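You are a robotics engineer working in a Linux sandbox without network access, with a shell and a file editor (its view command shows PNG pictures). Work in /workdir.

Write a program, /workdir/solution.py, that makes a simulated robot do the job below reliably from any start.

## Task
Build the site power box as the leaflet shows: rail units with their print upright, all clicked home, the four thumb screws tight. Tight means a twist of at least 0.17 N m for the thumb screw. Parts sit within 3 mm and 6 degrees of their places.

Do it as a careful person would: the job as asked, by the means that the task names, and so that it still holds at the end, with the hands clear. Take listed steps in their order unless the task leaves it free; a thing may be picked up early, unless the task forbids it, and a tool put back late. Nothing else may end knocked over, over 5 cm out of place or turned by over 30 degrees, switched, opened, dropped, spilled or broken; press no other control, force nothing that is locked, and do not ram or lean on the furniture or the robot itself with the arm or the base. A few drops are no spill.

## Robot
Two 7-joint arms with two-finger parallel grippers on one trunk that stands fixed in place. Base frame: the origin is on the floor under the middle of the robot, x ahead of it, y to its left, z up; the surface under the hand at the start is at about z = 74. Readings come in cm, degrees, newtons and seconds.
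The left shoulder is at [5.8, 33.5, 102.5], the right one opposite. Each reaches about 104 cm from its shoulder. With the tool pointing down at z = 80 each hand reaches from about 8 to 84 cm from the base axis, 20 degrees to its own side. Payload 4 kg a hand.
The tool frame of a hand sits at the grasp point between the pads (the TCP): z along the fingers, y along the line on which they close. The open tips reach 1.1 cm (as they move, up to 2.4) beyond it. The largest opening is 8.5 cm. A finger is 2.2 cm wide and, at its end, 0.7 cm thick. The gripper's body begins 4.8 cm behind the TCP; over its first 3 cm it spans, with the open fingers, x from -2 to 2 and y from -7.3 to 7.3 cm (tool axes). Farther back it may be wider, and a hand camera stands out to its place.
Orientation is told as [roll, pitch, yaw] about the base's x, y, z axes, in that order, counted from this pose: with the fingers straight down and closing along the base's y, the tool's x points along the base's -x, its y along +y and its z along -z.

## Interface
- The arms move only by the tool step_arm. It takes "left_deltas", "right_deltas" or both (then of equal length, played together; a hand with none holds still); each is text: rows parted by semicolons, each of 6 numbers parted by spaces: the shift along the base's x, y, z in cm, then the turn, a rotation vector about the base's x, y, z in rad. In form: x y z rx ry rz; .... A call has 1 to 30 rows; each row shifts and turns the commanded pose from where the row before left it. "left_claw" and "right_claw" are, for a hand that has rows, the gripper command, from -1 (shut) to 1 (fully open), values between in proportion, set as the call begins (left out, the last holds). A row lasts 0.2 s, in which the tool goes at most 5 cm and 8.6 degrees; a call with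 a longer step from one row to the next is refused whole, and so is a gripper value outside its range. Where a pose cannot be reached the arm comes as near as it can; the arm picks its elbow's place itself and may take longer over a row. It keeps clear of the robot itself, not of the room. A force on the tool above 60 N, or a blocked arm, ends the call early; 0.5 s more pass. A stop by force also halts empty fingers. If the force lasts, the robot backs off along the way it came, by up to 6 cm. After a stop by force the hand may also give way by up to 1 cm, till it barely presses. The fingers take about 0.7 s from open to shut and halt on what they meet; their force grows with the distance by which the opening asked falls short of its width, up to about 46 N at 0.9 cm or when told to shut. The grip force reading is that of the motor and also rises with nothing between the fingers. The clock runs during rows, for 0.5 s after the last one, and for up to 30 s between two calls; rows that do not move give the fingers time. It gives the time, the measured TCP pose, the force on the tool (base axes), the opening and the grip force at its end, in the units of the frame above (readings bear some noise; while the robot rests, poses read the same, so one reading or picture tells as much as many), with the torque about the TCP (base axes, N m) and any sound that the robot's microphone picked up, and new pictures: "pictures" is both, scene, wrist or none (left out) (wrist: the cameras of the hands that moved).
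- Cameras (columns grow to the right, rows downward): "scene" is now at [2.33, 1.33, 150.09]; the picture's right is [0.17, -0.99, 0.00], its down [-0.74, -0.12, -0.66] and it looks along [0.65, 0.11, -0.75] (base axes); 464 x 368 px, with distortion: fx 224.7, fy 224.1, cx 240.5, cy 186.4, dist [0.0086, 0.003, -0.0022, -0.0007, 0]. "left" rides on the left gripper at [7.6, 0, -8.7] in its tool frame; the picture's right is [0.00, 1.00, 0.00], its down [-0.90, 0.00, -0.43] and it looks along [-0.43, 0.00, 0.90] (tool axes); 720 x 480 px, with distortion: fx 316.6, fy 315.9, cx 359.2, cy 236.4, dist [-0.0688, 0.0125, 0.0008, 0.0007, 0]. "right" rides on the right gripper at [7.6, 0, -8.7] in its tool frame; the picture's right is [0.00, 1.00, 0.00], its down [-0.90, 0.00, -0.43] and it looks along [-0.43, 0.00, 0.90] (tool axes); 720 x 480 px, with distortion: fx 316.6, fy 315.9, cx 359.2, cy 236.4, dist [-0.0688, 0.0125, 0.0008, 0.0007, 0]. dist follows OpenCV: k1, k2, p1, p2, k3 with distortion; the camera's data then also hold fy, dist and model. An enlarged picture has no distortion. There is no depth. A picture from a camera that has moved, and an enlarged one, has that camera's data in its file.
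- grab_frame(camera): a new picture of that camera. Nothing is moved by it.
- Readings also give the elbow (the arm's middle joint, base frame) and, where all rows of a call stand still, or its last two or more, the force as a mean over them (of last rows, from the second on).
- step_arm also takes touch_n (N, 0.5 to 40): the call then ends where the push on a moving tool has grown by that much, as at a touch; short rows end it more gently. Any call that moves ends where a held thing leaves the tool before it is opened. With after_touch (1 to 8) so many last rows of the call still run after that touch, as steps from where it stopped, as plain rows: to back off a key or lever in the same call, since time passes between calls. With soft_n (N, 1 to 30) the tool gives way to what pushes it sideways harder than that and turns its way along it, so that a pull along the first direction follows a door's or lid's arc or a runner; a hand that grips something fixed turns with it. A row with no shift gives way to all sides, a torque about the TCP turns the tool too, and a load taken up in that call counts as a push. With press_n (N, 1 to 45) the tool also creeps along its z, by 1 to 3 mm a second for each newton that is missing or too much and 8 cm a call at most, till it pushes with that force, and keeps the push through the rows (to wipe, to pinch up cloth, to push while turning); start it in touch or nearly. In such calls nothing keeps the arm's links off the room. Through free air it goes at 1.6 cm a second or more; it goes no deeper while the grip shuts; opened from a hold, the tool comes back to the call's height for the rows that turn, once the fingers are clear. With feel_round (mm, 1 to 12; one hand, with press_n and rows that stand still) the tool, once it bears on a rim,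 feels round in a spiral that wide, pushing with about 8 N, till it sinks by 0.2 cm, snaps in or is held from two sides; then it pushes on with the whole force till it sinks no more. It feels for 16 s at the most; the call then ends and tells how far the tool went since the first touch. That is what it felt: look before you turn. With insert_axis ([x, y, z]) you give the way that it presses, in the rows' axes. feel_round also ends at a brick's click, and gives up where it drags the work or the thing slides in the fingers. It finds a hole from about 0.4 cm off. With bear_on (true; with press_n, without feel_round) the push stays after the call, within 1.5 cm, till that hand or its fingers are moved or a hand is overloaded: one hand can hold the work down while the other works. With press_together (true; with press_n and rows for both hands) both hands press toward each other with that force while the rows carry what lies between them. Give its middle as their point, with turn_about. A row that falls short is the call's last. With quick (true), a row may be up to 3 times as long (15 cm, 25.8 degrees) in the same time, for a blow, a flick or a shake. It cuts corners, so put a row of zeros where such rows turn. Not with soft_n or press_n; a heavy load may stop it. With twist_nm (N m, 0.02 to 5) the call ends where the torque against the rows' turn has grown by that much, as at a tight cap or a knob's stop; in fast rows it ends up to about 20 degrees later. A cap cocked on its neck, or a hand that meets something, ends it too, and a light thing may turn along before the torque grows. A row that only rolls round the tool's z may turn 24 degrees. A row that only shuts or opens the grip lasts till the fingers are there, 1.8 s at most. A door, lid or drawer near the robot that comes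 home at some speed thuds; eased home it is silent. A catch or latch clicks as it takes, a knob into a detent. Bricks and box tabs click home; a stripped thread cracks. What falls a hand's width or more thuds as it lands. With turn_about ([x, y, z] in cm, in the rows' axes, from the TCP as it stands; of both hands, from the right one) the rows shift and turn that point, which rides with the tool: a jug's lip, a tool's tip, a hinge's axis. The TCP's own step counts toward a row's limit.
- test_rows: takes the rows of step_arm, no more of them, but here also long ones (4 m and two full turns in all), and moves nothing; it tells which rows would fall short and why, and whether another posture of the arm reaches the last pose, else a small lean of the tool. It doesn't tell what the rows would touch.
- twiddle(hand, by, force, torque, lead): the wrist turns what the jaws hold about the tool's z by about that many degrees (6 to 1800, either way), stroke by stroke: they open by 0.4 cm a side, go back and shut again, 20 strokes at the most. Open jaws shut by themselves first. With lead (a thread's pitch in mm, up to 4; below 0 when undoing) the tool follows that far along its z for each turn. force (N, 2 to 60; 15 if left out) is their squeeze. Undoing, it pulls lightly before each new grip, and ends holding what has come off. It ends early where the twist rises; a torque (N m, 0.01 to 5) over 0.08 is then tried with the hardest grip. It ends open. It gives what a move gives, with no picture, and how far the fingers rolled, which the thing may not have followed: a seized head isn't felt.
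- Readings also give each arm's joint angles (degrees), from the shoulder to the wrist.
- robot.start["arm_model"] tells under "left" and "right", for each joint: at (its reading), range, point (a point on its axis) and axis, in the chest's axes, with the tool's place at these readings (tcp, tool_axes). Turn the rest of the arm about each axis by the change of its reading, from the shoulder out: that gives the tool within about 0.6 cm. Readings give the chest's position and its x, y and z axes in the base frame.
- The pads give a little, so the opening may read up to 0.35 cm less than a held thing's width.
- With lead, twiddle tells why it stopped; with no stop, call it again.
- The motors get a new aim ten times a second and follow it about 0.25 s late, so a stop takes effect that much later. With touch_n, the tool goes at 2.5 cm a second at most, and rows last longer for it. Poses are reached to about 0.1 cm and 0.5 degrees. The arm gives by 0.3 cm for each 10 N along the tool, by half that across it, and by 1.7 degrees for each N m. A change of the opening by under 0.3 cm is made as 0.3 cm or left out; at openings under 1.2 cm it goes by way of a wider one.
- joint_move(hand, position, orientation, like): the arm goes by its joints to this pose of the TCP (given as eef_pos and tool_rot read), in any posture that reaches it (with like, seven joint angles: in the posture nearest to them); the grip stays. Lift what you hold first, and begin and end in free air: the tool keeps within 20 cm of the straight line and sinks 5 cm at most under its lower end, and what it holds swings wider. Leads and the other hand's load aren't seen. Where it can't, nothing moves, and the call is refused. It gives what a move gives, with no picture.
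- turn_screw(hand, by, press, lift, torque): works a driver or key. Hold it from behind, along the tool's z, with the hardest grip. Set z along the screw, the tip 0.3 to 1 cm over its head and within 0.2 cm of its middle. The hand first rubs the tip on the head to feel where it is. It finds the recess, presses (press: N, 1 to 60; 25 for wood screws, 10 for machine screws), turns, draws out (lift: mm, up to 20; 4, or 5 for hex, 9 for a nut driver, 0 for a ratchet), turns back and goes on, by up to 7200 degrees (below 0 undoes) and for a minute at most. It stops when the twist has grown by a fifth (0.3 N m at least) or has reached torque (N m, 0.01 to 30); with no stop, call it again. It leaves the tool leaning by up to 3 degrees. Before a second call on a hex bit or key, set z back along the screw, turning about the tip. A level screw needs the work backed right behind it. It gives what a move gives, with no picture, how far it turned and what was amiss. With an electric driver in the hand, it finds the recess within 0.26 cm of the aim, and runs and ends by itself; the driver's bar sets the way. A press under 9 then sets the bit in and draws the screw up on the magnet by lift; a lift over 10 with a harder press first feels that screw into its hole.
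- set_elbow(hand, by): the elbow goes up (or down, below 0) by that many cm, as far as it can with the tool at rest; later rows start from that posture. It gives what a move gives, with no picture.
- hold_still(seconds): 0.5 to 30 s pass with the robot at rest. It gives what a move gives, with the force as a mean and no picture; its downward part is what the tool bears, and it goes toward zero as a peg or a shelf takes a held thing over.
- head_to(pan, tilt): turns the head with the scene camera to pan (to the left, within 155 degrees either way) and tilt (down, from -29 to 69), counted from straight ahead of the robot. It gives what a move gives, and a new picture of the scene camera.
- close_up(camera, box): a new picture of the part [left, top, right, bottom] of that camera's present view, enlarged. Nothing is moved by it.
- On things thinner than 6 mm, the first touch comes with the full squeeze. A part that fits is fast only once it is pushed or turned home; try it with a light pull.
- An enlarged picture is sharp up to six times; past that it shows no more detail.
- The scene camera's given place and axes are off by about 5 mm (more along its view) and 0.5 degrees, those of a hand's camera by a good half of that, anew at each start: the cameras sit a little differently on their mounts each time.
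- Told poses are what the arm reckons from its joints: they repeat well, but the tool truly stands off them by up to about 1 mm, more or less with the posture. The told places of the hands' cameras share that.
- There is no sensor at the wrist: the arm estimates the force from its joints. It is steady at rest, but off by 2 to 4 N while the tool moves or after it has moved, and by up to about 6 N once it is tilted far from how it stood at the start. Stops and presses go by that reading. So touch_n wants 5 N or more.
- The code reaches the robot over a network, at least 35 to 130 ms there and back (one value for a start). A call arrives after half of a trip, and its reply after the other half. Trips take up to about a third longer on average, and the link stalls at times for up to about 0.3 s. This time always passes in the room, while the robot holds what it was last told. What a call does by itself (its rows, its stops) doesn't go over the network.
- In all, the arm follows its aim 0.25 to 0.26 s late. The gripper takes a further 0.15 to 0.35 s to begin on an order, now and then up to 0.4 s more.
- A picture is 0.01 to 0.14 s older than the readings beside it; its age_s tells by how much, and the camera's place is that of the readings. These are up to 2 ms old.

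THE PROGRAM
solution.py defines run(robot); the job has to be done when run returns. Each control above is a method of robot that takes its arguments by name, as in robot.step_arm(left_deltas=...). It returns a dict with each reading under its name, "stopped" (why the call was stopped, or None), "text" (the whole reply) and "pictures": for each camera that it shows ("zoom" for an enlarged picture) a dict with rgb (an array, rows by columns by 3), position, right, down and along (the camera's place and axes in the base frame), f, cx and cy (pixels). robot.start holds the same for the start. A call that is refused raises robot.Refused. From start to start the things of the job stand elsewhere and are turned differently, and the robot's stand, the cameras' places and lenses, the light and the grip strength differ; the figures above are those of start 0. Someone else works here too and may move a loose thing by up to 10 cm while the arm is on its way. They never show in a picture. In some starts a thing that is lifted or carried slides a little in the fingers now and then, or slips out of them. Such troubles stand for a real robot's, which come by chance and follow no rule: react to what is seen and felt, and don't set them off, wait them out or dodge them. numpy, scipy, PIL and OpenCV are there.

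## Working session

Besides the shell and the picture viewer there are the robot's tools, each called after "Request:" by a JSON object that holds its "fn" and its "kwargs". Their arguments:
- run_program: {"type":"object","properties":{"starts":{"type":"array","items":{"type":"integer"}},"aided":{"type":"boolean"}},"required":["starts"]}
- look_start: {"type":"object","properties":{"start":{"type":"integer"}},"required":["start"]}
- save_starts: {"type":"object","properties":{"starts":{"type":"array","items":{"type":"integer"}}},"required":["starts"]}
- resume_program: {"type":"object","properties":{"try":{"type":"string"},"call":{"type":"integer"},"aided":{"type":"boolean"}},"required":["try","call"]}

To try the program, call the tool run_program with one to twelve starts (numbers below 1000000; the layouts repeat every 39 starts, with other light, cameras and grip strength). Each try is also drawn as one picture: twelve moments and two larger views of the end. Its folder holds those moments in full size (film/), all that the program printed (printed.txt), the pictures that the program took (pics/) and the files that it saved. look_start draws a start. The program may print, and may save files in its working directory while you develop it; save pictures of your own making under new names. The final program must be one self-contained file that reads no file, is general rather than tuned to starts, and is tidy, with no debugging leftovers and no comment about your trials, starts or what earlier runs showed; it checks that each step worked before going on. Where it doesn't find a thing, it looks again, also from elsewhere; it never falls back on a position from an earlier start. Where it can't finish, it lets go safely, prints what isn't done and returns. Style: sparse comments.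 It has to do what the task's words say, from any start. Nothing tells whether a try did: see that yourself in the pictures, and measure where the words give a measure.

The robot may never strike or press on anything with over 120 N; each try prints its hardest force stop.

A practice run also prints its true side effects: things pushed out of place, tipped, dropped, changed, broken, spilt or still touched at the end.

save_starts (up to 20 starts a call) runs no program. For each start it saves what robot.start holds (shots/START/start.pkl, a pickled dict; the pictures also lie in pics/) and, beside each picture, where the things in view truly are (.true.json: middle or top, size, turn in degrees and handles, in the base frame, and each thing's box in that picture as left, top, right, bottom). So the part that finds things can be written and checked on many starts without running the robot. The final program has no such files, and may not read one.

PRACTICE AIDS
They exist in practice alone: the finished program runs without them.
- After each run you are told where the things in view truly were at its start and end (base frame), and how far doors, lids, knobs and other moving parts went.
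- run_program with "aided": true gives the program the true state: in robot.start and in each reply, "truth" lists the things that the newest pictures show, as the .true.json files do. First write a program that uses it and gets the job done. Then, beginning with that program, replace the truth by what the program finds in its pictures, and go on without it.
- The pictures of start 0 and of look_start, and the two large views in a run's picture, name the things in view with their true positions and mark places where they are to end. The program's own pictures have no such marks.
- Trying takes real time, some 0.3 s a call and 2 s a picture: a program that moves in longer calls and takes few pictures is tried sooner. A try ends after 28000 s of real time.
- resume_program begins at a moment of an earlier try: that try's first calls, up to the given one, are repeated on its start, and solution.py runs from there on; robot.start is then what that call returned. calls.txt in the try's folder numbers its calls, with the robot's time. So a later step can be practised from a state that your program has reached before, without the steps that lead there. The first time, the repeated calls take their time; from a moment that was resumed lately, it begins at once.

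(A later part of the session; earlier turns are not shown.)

```bash
cd /workdir; cat src/30_scene.py src/35_room.py
```

```text
# ---------------------------------------------------------------- the table and what is on it

LARGE = [[CASE], [COVER], [STRIP]]
SMALL = [OUTLETS + RAIL_UNITS, [BUSBAR, GLAND], [WINDOW], [SCREW]]
CONVINCING = 0.55
UNSEEN = Shape([block("black", 3, 3, (0, 0.3))])


def table_middle(shot):
    """Finds the teal table top in the head camera's picture."""
    xs, ys = np.arange(0, 141.0), np.arange(-110, 111.0)
    points = apply(inv(camera_pose(shot)), grid(xs, ys, [TABLE_Z]))
    lens = np.array([[shot["f"], 0, shot["cx"]], [0, shot["fy"], shot["cy"]], [0, 0, 1.0]])
    pixels = cv2.projectPoints(points, np.zeros(3), np.zeros(3), lens, np.array(shot["dist"], float))[0]
    light = np.log(cv2.remap(np.asarray(shot["rgb"]), np.float32(pixels.reshape(len(xs), len(ys), 2)), None, cv2.INTER_LINEAR) + 5.0)
    hue = light[..., 1:] - light[..., :1]
    sample = hue[35:95, 60:170].reshape(-1, 2)
    sample = sample[(sample[:, 0] > 0.12) & (sample[:, 0] > sample[:, 1] - 0.15)]
    teal = np.exp(-(np.linalg.norm(hue - np.median(sample[sample[:, 1] > np.median(sample[:, 1])], 0), axis=-1) / 0.15) ** 4)
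    cover = cv2.boxFilter(teal, -1, tuple(int(v) for v in 2 * TABLE_HALF[::-1]), borderType=cv2.BORDER_CONSTANT)
    i, j = np.unravel_index(cover.argmax(), cover.shape)
    return np.array([xs[i], ys[j]]) - 0.5


class Scene:
    """What is believed about the things on the table; a thing without a pose is lost."""

    def __init__(self, table):
        self.table, self.case, self.blocked = table, Thing(CASE), []
        self.things = [self.case, Thing(LEAFLET), Thing(STRIP)] + [Thing(kind) for kind, _ in STEPS]

    @property
    def known(self):
        return [t for t in self.things if t.pose is not None]

    @property
    def lost(self):
        return [t for t in self.things if t.pose is None]

    def parts(self, *but):
        return [part for t in self.known if t not in but for part in t.parts]

    def relief(self, *but):
        return Relief(self.table, self.parts(*but) + self.blocked)

    def block(self, place):
        """Keeps away from a place at which something unseen was felt."""
        self.blocked.append((UNSEEN, pose(np.r_[place[:2, 3], TABLE_Z])))

    def align(self, pictures):
        """Corrects the table's middle by where the pictures show its edges."""
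        offsets = spaced(-6, 6, 0.2)
        for axis in (0, 1):
            rim = grid(*[(-half, half) if k == axis else spaced(6 - half, half - 6, 2) for k, half in enumerate(TABLE_HALF)], [0])
            along, scores = np.eye(3)[axis], 0
            points = np.r_[self.table, TABLE_Z] + rim + offsets[:, None, None] * along
            for picture in pictures:
                for reach in (-0.6, -0.2, 0.2, 0.6):
                    bare = likeness(picture.sample(picture.project(points + reach * np.sign(rim) * along)), 0)
                    scores -= np.sign(reach) * np.sum(bare * picture.shows(points, 15), 1)
            self.table[axis] += offsets[scores.argmax()]

    def find_leaflet(self, pictures):
        """The leaflet stands on the far half of the table and faces the robot."""
        places = np.r_[self.table, TABLE_Z] + grid(spaced(0, 25, 0.7), spaced(-40, 40, 1.0), [0])
        poses, evidence = pose(places, turn("z", -90)), Evidence(LEAFLET, pictures, self.parts())
        leaflet = next(t for t in self.things if t.kind is LEAFLET)
        leaflet.pose = poses[np.concatenate([evidence.scores(part, 1500) for part in np.array_split(poses, 10)]).argmax()]
        fit(leaflet, pictures, self.parts(leaflet), blurs=(1.0, *ROUGH))
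        leaflet.merit = judge(leaflet, pictures, self.parts(leaflet))

    def guesses(self, kind, count, pictures, single):
        """Fitted poses of a kind among what the pictures leave unexplained, as (merit, thing)."""
        known, chosen, results = self.parts(), [], []
        searches = [Search(kind, picture, known, self.table) for picture in pictures]
        spots = [(amount * (1 - 0.4 * np.abs(2 * np.divide(cell, s.own.shape) - 1).max() ** 4), k, cell)
                 for k, s in enumerate(searches) for amount, cell in s.spots(count + 3)]
        for _, k, cell in sorted(spots, reverse=True):
            place = searches[k].places[cell]
            if len(chosen) < 2 * count + 3 and sum(np.linalg.norm(place - other) < 0.7 * kind.shape.radius for other in chosen) < 2:
                chosen.append(place)
                for score, at in searches[k].best(cell):
                    guess = Thing(kind, at)
                    guess.seated = self.case.seated * (kind is CASE)
                    if score > 0 and np.all(np.abs(guess.centre[:2] - self.table) < TABLE_HALF + 2):
                        fit(guess, [pictures[k]], known)
                        shares = [exposure(guess, p, known) if p is pictures[k] or not single else 0 for p in pictures]
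                        views = [p for p, share in zip(pictures, shares) if share > 0.3]
                        if views:
                            fit(guess, views, known, blurs=FINE)
                            likely = min(1, 0.4 + max(shares)) * (0.7 if guess.pose[2, 2] < -0.9 else 1)
                            results.append((judge(guess, views, known) * likely, guess))
        return results

    def search(self, pictures, groups=(*LARGE, *SMALL), single=False):
        """Looks for lost things, large ones first, and takes the most convincing guesses first."""
        for group in groups:
            for least in (0.72, CONVINCING, CONVINCING):
                wanted = [t.kind for t in self.lost if t.kind in group]
                guesses = [g for kind in dict.fromkeys(wanted) for g in self.guesses(kind, wanted.count(kind), pictures, single)]
                for merit, guess in sorted(guesses, key=lambda g: -g[0]):
                    thing = next((t for t in self.lost if t.kind is guess.kind), None)
                    if thing and merit > least * guess.kind.plainness and not any(guess.overlaps(t) for t in self.known):
                        thing.pose, thing.merit = guess.kind.settled(guess.pose), merit
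                        self.orient(thing, [p for p in pictures if p.shows(thing.centre)], self.parts(thing))

    def lose(self, thing):
        thing.last, thing.pose, thing.shunned = thing.centre, None, 0.0
        thing.oriented = len(thing.kind.alike) <= len(thing.kind.same)

    def confirm(self, picture, focus, carried=()):
        """Refits the things near a point that the picture shows; those that it belies are lost."""
        for thing in self.known:
            if thing.kind is LEAFLET or np.linalg.norm(thing.centre - focus) > 13 + thing.kind.shape.radius:
                continue
            others = self.parts(thing) + list(carried)
            share = exposure(thing, picture, others) * (2 if thing.kind.shape.radius > 10 else 1)
            if share > 0.35:
                trial = copy.copy(thing)
                fit(trial, [picture], others, NUDGED)
                thing.merit = judge(trial, [picture], others)
                if thing.merit < 0.45 * thing.kind.plainness * min(1, share + 0.2):
                    self.lose(thing)
                elif share > 0.5:
                    thing.pose = thing.kind.settled(trial.pose)
                    self.orient(thing, [picture], others)

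    def orient(self, thing, pictures, others):
        if len(thing.kind.alike) > len(thing.kind.same) and orient(thing, pictures, others) > 0.15:
            thing.pose, thing.oriented = thing.kind.settled(thing.pose), True

    def strangers(self, picture, carried=()):
        """Places on the table where the picture shows something unexplained."""
        search = Search(SCREW, picture, self.parts() + list(carried), self.table)
        inside = np.all(np.abs(search.places[..., :2] - self.table) < TABLE_HALF - 3, -1)
        odd = cv2.erode(np.uint8(search.free & inside & (search.bare < 0.02)), np.ones((6, 6)), borderValue=0)
        count, _, stats, middles = cv2.connectedComponentsWithStats(odd)
        return [search.places[int(row), int(column)] for (column, row), size in zip(middles[1:], stats[1:, 4]) if size > 25]


# ---------------------------------------------------------------- room to move, ways to hold

class Relief:
    """The height of the table and of all that stands on it, grown by several margins."""
    CELL = 0.125
    MARGINS = (0.125, 0.5, 1.25, 2.0)

    def __init__(self, table, parts):
        self.origin = table - TABLE_HALF
        heights = np.full((2 * TABLE_HALF / self.CELL).astype(int), TABLE_Z, np.float32)
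        for shape, at in parts:
            for index in np.flatnonzero(~shape.hollow):
                cells = (apply(at, shape.solids[index])[:, :2] - self.origin) / self.CELL
                low, high = np.clip([cells.min(0), cells.max(0) + 2], 0, heights.shape).astype(int)
                window = heights[low[0]:high[0], low[1]:high[1]]
                if window.size:
                    inside = cv2.fillConvexPoly(np.zeros(window.shape, np.uint8), cv2.convexHull(np.int32((cells - low)[:, ::-1] * 8)), 1, shift=3)
                    xs, ys = [self.origin[k] + self.CELL * np.arange(low[k], high[k]) for k in (0, 1)]
                    tops = [-(a * xs[:, None] + b * ys + d) / c for a, b, c, d in shape.planes[shape.owner == index] @ inv(at) if c > 0.3]
                    np.maximum(window, np.min(tops, 0) * inside, out=window)
        widths = [2 * round(margin / self.CELL) + 1 for margin in self.MARGINS]
        kernels = [cv2.getStructuringElement(cv2.MORPH_ELLIPSE if w < 30 else cv2.MORPH_RECT, (w, w)) for w in widths]
        self.levels = [cv2.dilate(heights, kernel) + margin for kernel, margin in zip(kernels, self.MARGINS)]

    def under(self, points, level):
        cells = np.clip(((points[..., :2] - self.origin) / self.CELL + 0.5).astype(int), 0, np.subtract(self.levels[0].shape, 1))
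        return self.levels[level][cells[..., 0], cells[..., 1]]

    def lacking(self, poses, points, level):
        """How much higher each pose has to be for its points to be clear."""
        points = apply(poses, points)
        return (self.under(points, level) - points[..., 2]).max(-1)


@lru_cache(64)
def hand_points(shut, opening):
    tips, links, body = hand_boxes(shut, opening)
    tips = box_points(tips, 0.4)
    return tips[(tips[:, 2] > fingertip(shut) - 0.7) | (np.abs(tips[:, 0]) > 0.74)], box_points(links, 1.1), box_points(body, 2.5)


@lru_cache(64)
def bulk_points(kind):
    corners = kind.shape.corners
    return box_points([np.transpose([corners.min(0), corners.max(0)])], 2.0)


class Grasps:
    """The ways to hold a kind: tool poses in its frame, with gaps and a cost for a poor hold."""

    def __init__(self, kind):
        found = []
        for width, half, (bottom, top), frame, (least, most), extra in kind.holds:
            face = grid(spaced(-half, half, 0.15), [0], spaced(bottom, top, 0.15))
            tips, links, body = hand_boxes(width + 0.3, width + 0.3)
            edges = np.vstack([box_points(tips[:2], 0.55), box_points(links[:1] + links[2:], 1.0), box_points(body[1:3], 1.5)])
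            reach = min(half + 0.8, 4)
            places = grid(spaced(-reach, reach, 0.15 if half < 3 else 0.8), [0], np.arange(top + 0.1, bottom - 1.2, -0.15))
            for lean, flip in itertools.product([a for a in range(-most, most + 1, 15) if abs(a) >= least], (0, 180)):
                tools = backed(pose(places, turn("y", lean) @ turn("z", flip) @ DOWN), fingertip(width))
                local = apply(inv(tools), face) - (0, 0, fingertip(width))
                touching = (np.abs(local[..., 0]) < 1.1) & (local[..., 2] < 0) & (local[..., 2] > -3.5)
                area = touching.mean(1) * 2 * half * (top - bottom)
                middle = touching @ face / np.maximum(touching.sum(1), 1)[:, None]
                off_centre = np.abs(np.sum(touching * local[..., 0], 1)) / np.maximum(touching.sum(1), 1)
                deep = np.sum(touching * -local[..., 2], 1) / np.maximum(touching.sum(1), 1)
                full = min(2 * half, 2.2) * min(top - bottom, 2.0)
                cost = (0.8 * np.maximum(full / (area + 1e-3), 1) + (middle[:, 0] / max(half / 3, 1)) ** 2 + 2 * off_centre ** 2
                        + np.maximum(deep - 1.3, 0))
                tools, spots, cost = frame @ tools[cost < 5], places[cost < 5], cost[cost < 5] + extra
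                points, family = apply(tools, edges), len(found)
                inside = np.all((points > kind.shape.corners.min(0) - 0.2) & (points < kind.shape.corners.max(0) + 0.2), -1)
                if inside.any():
                    inside[inside] = kind.shape.clearance(points[inside]) < 0.12
                free = np.flatnonzero(~inside.any(1))
                free = free[np.argsort(cost[free])]
                for k in free[np.union1d(*[np.unique(spots[free, axis], return_index=True)[1] for axis in (0, 2)])]:
                    found += [(tools[k], width, min(width + room, WIDEST), cost[k] + tight, family) for room, tight in ((1.1, 0), (0.55, 1.5))]
        self.tools, self.widths, self.openings, self.costs, self.families = map(np.array, zip(*found))

    def clear(self, chosen, tools, relief, give=0.0):
        """Whether the hand has room at each tool pose, with the gaps of the chosen grasps."""
        result = np.zeros(len(chosen), bool)
        for gaps in set(zip(self.widths[chosen], self.openings[chosen])):
            rest = np.flatnonzero((self.widths[chosen] == gaps[0]) & (self.openings[chosen] == gaps[1]))
            for level, points in enumerate(hand_points(*gaps)):
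                rest = rest[relief.lacking(tools[rest], points, level) < give]
            result[rest] = True
        return result


grasps_of = lru_cache(None)(Grasps)


def tilt(tools):
    return np.degrees(np.arccos(np.clip(-tools[..., 2, 2], -1, 1)))
```

```bash
cd /workdir; cat src/40_arm.py src/50_plan.py
```

```text
# ---------------------------------------------------------------- arms

class Kinematics:
    UPPER, FORE = 42.08, 31.43
    SWIVELS = np.arange(-45.0, 61.0, 15.0)

    def __init__(self, start, hand):
        model = start["arm_model"][hand]
        points = np.array(model["point"]) + start["chest position"]
        self.side = 1 if hand == "left" else -1
        self.signs = np.array([-self.side, 1, self.side, 1, self.side, 1, self.side])
        self.shoulder = np.r_[points[0, :2], points[1, 2]]
        self.hand = np.linalg.norm(np.subtract(model["tcp"], model["point"][5]))
        self.limits = np.array(model["range"])
        self.flange = np.eye(3)
        self.flange = self.chain(model["at"])[0][:3, :3].T @ np.array(model["tool_axes"]).T

    def chain(self, joints):
        """Tool pose, and each joint's axis and place."""
        frame, place, axes, places = np.eye(3), self.shoulder, [], []
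        for k, length in enumerate((0, 0, self.UPPER, 0, self.FORE, 0, self.hand)):
            axes.append(self.signs[k] * frame[:, 1 if k % 2 else 2])
            places.append(place)
            frame = frame @ turn("y" if k % 2 else "z", self.signs[k] * joints[k])
            place = place + length * frame[:, 2]
        return pose(place, frame @ self.flange), np.array(axes), np.array(places)

    def margin(self, joints):
        return np.minimum(joints - self.limits[:, 0], self.limits[:, 1] - joints)

    def solve(self, tools):
        """The best elbow-up posture for each tool pose, and its strain (inf when out of reach)."""
        wrist = backed(tools, self.hand)[..., None, :3, 3]
        length = np.linalg.norm(wrist - self.shoulder, axis=-1, keepdims=True)
        out = (wrist - self.shoulder) / length
        along = (self.UPPER ** 2 - self.FORE ** 2 + length ** 2) / (2 * length)
        aside, swivel = unit(np.cross(Z, out)), np.radians(self.SWIVELS)[:, None]
        bend = np.cos(swivel) * np.cross(out, aside) + self.side * np.sin(swivel) * aside
        elbow = along * out + np.sqrt(np.maximum(self.UPPER ** 2 - along ** 2, 0)) * bend

        def polar(v):
            return np.degrees(np.arctan2(v[..., 1], v[..., 0])), np.degrees(np.arccos(np.clip(unit(v)[..., 2], -1, 1)))

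        j1, j2 = polar(elbow)
        behind = np.sum(elbow[..., :2] * out[..., :2], -1) < 0
        j1, j2 = np.where(behind, j1 - 180 * np.sign(j1), j1), np.where(behind, -j2, j2)
        frame = turn("z", j1) @ turn("y", j2)
        j3, j4 = polar(np.einsum("...ji,...j->...i", frame, length * out - elbow))
        rest = np.swapaxes(frame @ turn("z", j3) @ turn("y", j4), -1, -2) @ tools[..., None, :3, :3] @ self.flange.T
        j5, j6 = polar(rest[..., 2])
        j7 = np.degrees(np.arctan2(rest[..., 2, 1], -rest[..., 2, 0]))
        joints = np.stack([j1, j2, j3, j4, j5, j6, j7], -1) * self.signs
        margin = self.margin(joints)[..., [0, 1, 2, 4, 5, 6]].min(-1)
        slack, outward = self.UPPER + self.FORE - length[..., 0], wrist[..., 1] * self.side
        strain = (((self.SWIVELS - 7) / 35) ** 2 + (np.maximum(30 - margin, 0) / 12) ** 2 + (np.maximum(30 - j6, 0) / 12) ** 2
                  + (np.maximum(5 - slack, 0) / 2) ** 2 + (np.maximum(j4 - 115, 0) / 12) ** 2 + (np.minimum(outward + 8, 0) / 12) ** 2)
        in_the_way = (wrist[..., 0] < 24) & (outward < 45) | (wrist[..., 0] < 12) | (outward < -27)
        strain[(margin < 6) | (slack < 0.8) | (j4 > 136) | (j6 < 10) | in_the_way] = np.inf
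        best = strain.argmin(-1)[..., None]
        return np.take_along_axis(joints, best[..., None], -2)[..., 0, :], np.take_along_axis(strain, best, -1)[..., 0]

    def strain(self, tools):
        return self.solve(tools)[1]

    def follow(self, joints, path):
        """The posture after following a path with the least joint motion, or None if a joint runs out."""
        joints = np.array(joints, float)
        for goal in path:
            for _ in range(3):
                tool, axes, places = self.chain(joints)
                jacobian = np.r_[np.cross(axes, tool[:3, 3] - places).T / 100, axes.T]
                error = np.r_[(goal[:3, 3] - tool[:3, 3]) / 100, rotvec(goal[:3, :3] @ tool[:3, :3].T)]
                joints += np.degrees(jacobian.T @ np.linalg.solve(jacobian @ jacobian.T + 1e-5 * np.eye(6), error))
            if self.margin(joints).min() < 2 or np.linalg.norm(error) > 0.005:
                return None
        return joints


def glide(a, b, step=4.8, extra_turns=0, pivot=0.0):
    """Poses from a to b. The point pivot cm behind the tool goes straight; the roll may go the long way round."""
    a, b = backed(a, pivot), backed(b, pivot)
    swing = rotvec(aligning(a[:3, 2], b[:3, 2]))
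    roll = heading((spin(swing) @ a[:3, :3]).T @ b[:3, :3]) + 360 * extra_turns
    n = int(np.ceil(max(distance(a, b), np.hypot(np.degrees(np.linalg.norm(swing)), roll) * 4.8 / 8.3, 1e-3) / step))
    t = np.arange(1, n + 1)[:, None] / n
    return list(backed(pose(a[:3, 3] + t * (b[:3, 3] - a[:3, 3]), spin(t * swing) @ a[:3, :3] @ turn("z", t[:, 0] * roll)), -pivot))


def arch(path, lacking):
    """The lowest arch over a path that gives each pose the height it lacks, in steps as long as a row allows."""
    path = np.array(path)
    heights = path[:, 2, 3] + np.maximum(lacking, 0)
    along = np.arange(len(path))
    points = np.r_[np.c_[along, heights], [[0, 0], [along[-1], 0]]]
    knots = np.sort([k for k in ConvexHull(points).vertices if k < len(path)])
    path[:, 2, 3] = np.interp(along, knots, heights[knots])
    dense = [path[0]] + [at for a, b in zip(path, path[1:]) for at in glide(a, b, 1.0)]
    kept = dense[:1]
    for at, following in zip(dense[1:], dense[2:]):
        if distance(kept[-1], following) > 4.9 or angle(kept[-1], following) > 8.4:
            kept.append(at)
    return kept + dense[-1:]


class Arm:
    def __init__(self, robot, name, readings):
        self.robot, self.name, self.readings = robot, name, readings
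        self.kinematics, self.camera = Kinematics(robot.start, name), Camera()
        self.aim, self.opening = self.tool, WIDEST
        self.mount = inv(self.tool) @ camera_pose(robot.start["pictures"][name])
        self.held = self.hold = self.grasp = None
        self.clicked = False

    def reading(self, key):
        return np.array(self.readings[f"{self.name}_{key}"], float)

    @property
    def tool(self):
        return pose(self.reading("eef_pos"), Rotation.from_euler("xyz", self.reading("tool_rot"), degrees=True).as_matrix() @ DOWN)

    @property
    def gap(self):
        return float(self.reading("finger_gap"))

    @property
    def emptied(self):
        return self.held is not None and self.gap < grasps_of(self.held.kind).widths[self.grasp] - 0.5

    @property
    def bulk(self):
        """Points all over the hand and what it holds."""
        points = box_points(sum(hand_boxes(min(self.gap, self.opening), max(self.gap, self.opening)), []), 2.5)
        return np.vstack([points, apply(self.hold, bulk_points(self.held.kind))]) if self.held else points

    def call(self, control, **arguments):
        try:
            reply = getattr(self.robot, control)(**arguments)
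        except self.robot.Refused as refusal:
            raise Failed(f"{control} was refused: {refusal}") from refusal
        self.readings.update(reply)
        self.clicked |= any("heard" in line and "snap" in line for line in reply["text"].splitlines())
        return reply

    def run(self, path, opening=None, **options):
        """Plays tool poses as rows and returns the last reply."""
        if opening is not None:
            self.opening = opening
            options[f"{self.name}_claw"] = float(np.clip(2 * opening / WIDEST - 1, -1, 1))
        for first in range(0, len(path), 30):
            steps = list(itertools.pairwise([self.aim] + path[first:first + 30]))
            rows = [np.r_[b[:3, 3] - a[:3, 3], rotvec(b[:3, :3] @ a[:3, :3].T)] for a, b in steps]
            text = ";".join(" ".join(f"{v:.5f}" for v in row) for row in rows)
            reply = self.call("step_arm", **{f"{self.name}_deltas": text}, **options)
            self.aim = steps[-1][1]
            if reply["stopped"]:
                way = np.array([at for a, b in steps for at in [a] + glide(a, b, 0.05)])
                self.aim = way[np.argmin(distance(way, self.tool) + angle(way, self.tool) / 10)]
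                break
        return reply

    def line(self, goal, step=4.8, **options):
        return self.run(glide(self.aim, goal, step), **options)

    def grip(self, opening):
        return self.run([self.aim], opening=opening)

    def swing(self, goal):
        joints, strain = self.kinematics.solve(goal)
        like = {"like": joints.round(1).tolist()} if np.isfinite(strain) else {}
        euler = Rotation.from_matrix(goal[:3, :3] @ DOWN).as_euler("xyz", degrees=True)
        self.call("joint_move", hand=self.name, position=goal[:3, 3].tolist(), orientation=euler.tolist(), **like)
        self.aim = goal

    def picture(self, box, shadow=0.25):
        reply = self.call("close_up", camera=self.name, box=list(box))
        return Picture(reply["pictures"]["zoom"], self.camera, self.tool, self.gap, shadow)

    def lower(self, goal, force, near):
        """Goes toward goal until the hand is near it or is stopped twice at one place."""
        stop = None
        while self.line(goal, 2.0, touch_n=force)["stopped"] and not self.emptied and distance(self.tool, goal) > near:
            if stop is not None and distance(stop, self.tool) < 0.3:
                break
            stop = self.tool
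        return distance(self.tool, goal) <= near and not self.emptied

    def route(self, start, joints, goal, relief, then):
        """The shortest path over the relief to a pose above goal from which the arm can go on, or None."""
        bulk, best = self.bulk, None
        for extra_turns in (0, 1, -1):
            line = np.array([start] + glide(start, goal, 1.5, extra_turns, self.kinematics.hand))
            over = arch(line, relief.lacking(line, bulk, 3))
            path = (glide(start, over[0], 3.0) if distance(start, over[0]) > 0.1 else []) + over[1:]
            if best is None or len(path) < len(best):
                reached = self.kinematics.follow(joints, path + [goal, *then])
                if reached is not None and self.comfortable(reached):
                    best = path
        return best

    def within_reach(self, tool):
        """The pose, drawn toward the shoulder as far as need be."""
        inward = unit((self.kinematics.shoulder - tool[:3, 3]) * (1, 1, 0))
        tools = pose(np.outer([0, 1.5, 3, 4.5], inward)) @ tool
        return tools[np.argmax(np.isfinite(self.kinematics.strain(tools)))]

    def comfortable(self, joints):
        places = self.kinematics.chain(joints)[2]
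        return self.kinematics.margin(joints).min() > 4 and places[3, 2] > self.kinematics.shoulder[2] + 2 and abs(joints[2]) < 125

    def travel(self, goal, relief, then=(), opening=None):
        """Goes to goal, or as far above it as the relief asks."""
        self.opening = self.opening if opening is None else opening
        for afresh in (False, True):
            if afresh:
                self.unwind(goal, relief, then)
            path = self.route(self.aim, self.reading("joint angles"), goal, relief, then)
            if path is not None:
                self.free(path + path[-1:], opening)
                self.aim = self.tool
                if distance(self.aim, path[-1]) < 1 and angle(self.aim, path[-1]) < 3:
                    return
        raise Failed(f"the {self.name} arm finds no way")

    def free(self, path, opening=None):
        """Plays a path on which nothing should be met or lost."""
        stopped = self.run(path, opening)["stopped"]
        if stopped or self.emptied:
            raise Failed(f"the {self.name} arm was interrupted: {stopped}")

    def hubs(self, like):
        """High, near poses that are turned much like the given one, the easiest first."""
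        level = pose((0, 0, 0), aligning(like[:3, 2], -Z) @ like[:3, :3])
        turns = np.concatenate([yawed([0, -20, 20]) @ level, pose(rotation=like[None, :3, :3])])
        hubs = (pose(grid([42, 50], self.kinematics.side * np.array([5, 20, 35, 50]), [101]))[:, None] @ turns).reshape(-1, 4, 4)
        costs = self.kinematics.strain(hubs) + distance(hubs, like) / 20 + angle(hubs, like) / 40 + (hubs[:, 0, 3] - 42) / 8
        return hubs[np.argsort(costs)[:np.isfinite(costs).sum()]]

    def unwind(self, goal, relief, then):
        """Takes a fresh posture, high above the table, from which goal can be reached."""
        fit_for_goal = (hub for hub in self.hubs(goal)[:12] if self.route(hub, self.kinematics.solve(hub)[0], goal, relief, then))
        fresh = next(fit_for_goal, None)
        if fresh is None:
            raise Failed(f"the {self.name} arm finds no way")
        inward = pose((42, self.kinematics.side * np.clip(self.aim[1, 3] * self.kinematics.side, 15, 50), 101), self.aim[:3, :3])
        joints = self.reading("joint angles")
        paths = (self.route(self.aim, joints, hub, relief, ()) for hub in [*self.hubs(self.aim)[:6], inward])
        self.free(next(filter(None, paths), None) or glide(self.aim, raised(self.aim, max(0, 101 - self.aim[2, 3]))))
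        self.swing(fresh)


# ---------------------------------------------------------------- planning

class Move(NamedTuple):
    """Take a thing with an arm and a grasp, and put it at a place: in an anchor's frame, or on the table."""
    cost: float
    thing: Thing
    arm: Arm
    grasp: int
    place: np.ndarray
    anchor: Thing = None

    @property
    def goal(self):
        return self.place if self.anchor is None else self.anchor.pose @ self.place

    @property
    def hold(self):
        return grasps_of(self.thing.kind).tools[self.grasp]

    @contextmanager
    def shunned_on_failure(self):
        try:
            yield
        except Failed:
            families = grasps_of(self.thing.kind).families
            mine = np.array([name == self.arm.name for name in HANDS])
            self.thing.shunned = self.thing.shunned + 4.0 * np.outer(mine, families == families[self.grasp])
            raise


def upright(at):
    return at[2, 2] > 0.9


def standoff(tool):
    return raised(backed(tool, 3), 5)


class Planner:
    """Finds the next move that brings one thing nearer to its seat in the case."""

    def __init__(self, scene, arms, thing, seat, *ignored):
        self.scene, self.arms, self.thing, self.kind, self.seat = scene, arms, thing, thing.kind, seat
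        self.grasps, self.relief = grasps_of(thing.kind), scene.relief(thing, *ignored)

    def costs(self, at, wanted=True, lift=6.0, ease=45, steepest=61):
        """What it costs each arm to hold the thing at a pose with each grasp."""
        tools = at @ self.grasps.tools
        chosen = np.flatnonzero(wanted & (tilt(tools) < steepest) & (np.abs(tools[:, 2, 1]) < 0.2))
        chosen = chosen[self.grasps.clear(chosen, tools[chosen], self.relief)]
        costs, tools = np.full((len(self.arms), len(tools)), np.inf), tools[chosen]
        for k, arm in enumerate(self.arms):
            costs[k, chosen] = arm.kinematics.strain(raised(tools[:, None], [0, lift])).mean(1) + (tilt(tools) / ease) ** 2
        return costs

    def leading(self, costs, count):
        """Marks the cheapest few grasps of each family."""
        costs, marked = costs.min(0), np.zeros(costs.shape[1], bool)
        for family in np.unique(self.grasps.families[np.isfinite(costs)]):
            members = np.flatnonzero((self.grasps.families == family) & np.isfinite(costs))
            marked[members[np.argsort(costs[members])[:count]]] = True
        return marked

    @cached_property
    def taking(self):
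        tools = standoff(self.thing.pose @ self.grasps.tools)
        way = [np.minimum(distance(arm.aim, tools) / 8, 1) + np.minimum(angle(arm.aim, tools) / 60, 1) for arm in self.arms]
        lift = self.relief.lacking(self.thing.pose, bulk_points(self.kind), 3) + 1
        return self.costs(self.thing.pose, lift=lift) + self.grasps.costs + np.array(way) + self.thing.shunned

    def seating(self, place, wanted=True, anchor=None):
        at = (anchor or self.scene.case).pose @ place
        lift = self.relief.lacking(at, bulk_points(self.kind), 2)
        sideways = np.degrees(np.arccos(-(at @ self.grasps.tools @ self.arms[0].mount)[:, 2, 2]))
        return self.costs(at, wanted, lift, *((45, 61) if self.kind is SCREW else (18, 31))) + (np.maximum(sideways - 55, 0) / 12) ** 2

    def cheapest(self, costs, place, anchor=None):
        arm, grasp = np.unravel_index(costs.argmin(), costs.shape)
        return Move(costs[arm, grasp], self.thing, self.arms[arm], grasp, place, anchor)

    def direct(self):
        wanted = self.leading(self.taking, 4) if self.kind is SCREW else np.isfinite(self.taking).any(0)
        places = self.seat @ self.kind.same
        return min((self.cheapest(self.taking + self.seating(place, wanted), place, self.scene.case) for place in places), key=lambda m: m.cost)

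    def onward(self, rest):
        """For each arm and grasp: the cost of the move after the thing has been put down in a rest."""
        if upright(rest) or self.kind is SCREW:
            wanted = np.abs((rest @ self.grasps.tools)[:, 2, 1]) < 0.2
            return np.min([self.seating(place, wanted) for place in self.seat @ self.kind.same], 0) + self.grasps.costs
        tools = self.kind.rests[0] @ self.grasps.tools
        return np.tile(np.where(tilt(tools) < 61, (tilt(tools) / 45) ** 2 + self.grasps.costs, np.inf), (len(self.arms), 1))

    def free_spots(self, rest, near, spots=None, away=None):
        """Poses on the table with room around them, and what each costs, the handiest first."""
        if spots is None:
            places = grid(*[middle + np.arange(7 - half, half - 7, 3.5) for middle, half in zip(self.scene.table, TABLE_HALF)], [0])
            spots = (pose(places)[:, None] @ yawed(heading(self.scene.case.pose) + np.arange(0, 360, 30)) @ rest).reshape(-1, 4, 4)
        points = apply(spots, bulk_points(self.kind))
        free, roomy = [self.relief.under(points, k).max(1) < TABLE_Z + Relief.MARGINS[k] + 0.05 for k in (2, 3)]
        extra = (distance(spots, near) + distance(spots, self.scene.case.pose)) / 30 + 1.5 * ~roomy
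        if away is not None:
            free &= distance(spots, away) > 16
        nearest = np.flatnonzero(free)[np.argsort(extra[free])][:1500]
        return spots[nearest], extra[nearest]

    def stow(self, arm):
        """Where an arm can set down what it holds, as it holds it."""
        moves = []
        for rest in (self.kind.rests[:, None] @ self.kind.alike).reshape(-1, 4, 4)[self.kind is SCREW:]:
            spots, extra = self.free_spots(rest, arm.aim)
            tools = spots @ inv(arm.hold)
            costs = extra + arm.kinematics.strain(raised(tools, 3)) + (tilt(tools) / 45) ** 2 + angle(arm.aim, tools) / 60
            best = np.argsort(costs)[:100]
            best = best[(tilt(tools[best]) < 70) & self.grasps.clear(np.full(len(best), arm.grasp), tools[best], self.relief, 0.1)]
            moves += [Move(costs[k], self.thing, arm, arm.grasp, spots[k]) for k in best[:1] if np.isfinite(costs[k])]
        if not moves:
            raise Failed(f"there is no room for the {self.kind.name}")
        return min(moves, key=lambda m: m.cost)

    def via(self, rest, spots=None, away=None):
        """The best move to a free spot on the table from which the thing can go on."""
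        onward = self.onward(rest)
        spots, extra = self.free_spots(rest, self.thing.pose, spots, away)
        legs, hopes = [], extra
        tips = backed(rest @ self.grasps.tools, -fingertip(self.grasps.widths))
        sound = (tilt(tips) < 61) & (np.abs(tips[:, 2, 1]) < 0.2) & (tips[:, 2, 3] - 1.1 * np.abs(tips[:, 2, 0]) > TABLE_Z + Relief.MARGINS[0])
        for costs in (self.taking, onward):
            costs = np.where(sound, costs, np.inf)
            legs.append((costs, self.leading(costs, 8)))
            hope = np.full(len(spots), np.inf)
            for k, arm in enumerate(self.arms):
                best = np.flatnonzero(self.leading(costs[k:k + 1], 1))
                best = best[np.argsort(costs[k, best])[:8]]
                if len(best) and len(spots):
                    there = raised(spots[:, None] @ self.grasps.tools[best], 4)
                    hope = np.minimum(hope, (arm.kinematics.strain(there) + (tilt(there) / 45) ** 2 + costs[k, best]).min(1))
            hopes = hopes + hope
        best = Move(np.inf, self.thing, None, 0, None)
        for k in np.argsort(hopes)[:120]:
            if hopes[k] > best.cost - 0.3 or not np.isfinite(hopes[k]):
                break
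            first, second = [costs + self.costs(spots[k], wanted) for costs, wanted in legs]
            best = min(best, self.cheapest(first + second.min() + extra[k], spots[k]), key=lambda m: m.cost)
        return best

    def move(self, earlier=None):
        """Straight to the seat if that can be done well, else by way of the table."""
        standing = self.kind.rests[0]
        direct = self.direct() if upright(self.thing.pose) or self.kind is SCREW else Move(np.inf, self.thing, None, 0, None)
        if direct.cost < 12 + 4 * self.thing.handled:
            return direct
        if earlier is not None and earlier.anchor is None:
            again = self.via(self.kind.settled(earlier.place), earlier.place[None])
            if again.cost < earlier.cost + 2:
                return again
        moves = [direct] + ([] if self.kind is SCREW else [self.via(standing)])
        if not upright(self.thing.pose) and min(m.cost for m in moves) > 28:
            moves.append(self.via(self.lying()))
        return min(moves, key=lambda m: m.cost)

    def lying(self):
        at = self.kind.settled(self.thing.pose)
        return pose(-apply(at, self.kind.shape.centre) * (1, 1, 0)) @ at


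def next_move(scene, arms, things, seat, earlier=None):
    """The best next move for one of several like things; failing that, one that clears a neighbour away."""
    best = min((Planner(scene, arms, thing, seat).move(earlier) for thing in things), key=lambda m: m.cost)
    if np.isfinite(best.cost):
        return best
    for thing in things:
        loose = [t for t in scene.known if t is not thing and t.kind.holds and t.kind is not COVER]
        for neighbour in sorted(loose, key=lambda t: np.linalg.norm(t.centre - thing.centre))[:4]:
            if np.isfinite(Planner(scene, arms, thing, seat, neighbour).move().cost):
                planner = Planner(scene, arms, neighbour, pose(dict(STEPS)[neighbour.kind]))
                for rest in [neighbour.kind.rests[0]] * (neighbour.kind is not SCREW) + [planner.lying()]:
                    move = planner.via(rest, away=thing.pose)
                    if np.isfinite(move.cost):
                        return move
    raise Failed(f"no way to take the {things[0].kind.name}")


def best_stroke(scene, arms, seat):
    """An arm and its clockwise stroke about a standing screw, as tool poses in the case's frame; the hand leans if it must."""
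    relief, choices = scene.relief(), []
    for arm, lean, height in itertools.product(arms, (0, 15, -15, 30, -30, 45, -45), (2.8, 3.1, 3.4)):
        turns = turn("z", np.arange(0, -540, -7.5)) @ turn("y", lean) @ DOWN
        local = backed(pose(apply(seat, height * Z), turns), fingertip(SCREW_HEAD) - 0.8)
        tools = scene.case.pose @ local
        strain = np.maximum(arm.kinematics.strain(tools), arm.kinematics.strain(raised(tools, 4)))
        for level, points in enumerate(hand_points(SCREW_HEAD + 0.8, SCREW_HEAD + 1)):
            strain[relief.lacking(tools, points, level) > 0] = np.inf
        for count in (7, 10, 13, 19, 25):
            costs = np.lib.stride_tricks.sliding_window_view(strain, count).max(1) + 70 / count + abs(lean) / 12 + 3 * height
            choices.append((costs.min() + (arm is not arms[0]), arm, local[costs.argmin():][:count:1 if lean else 3]))
    cost, arm, stroke = min(choices, key=lambda choice: choice[0])
    if not np.isfinite(cost):
        raise Failed("a thumb screw is out of reach")
    return arm, stroke
```

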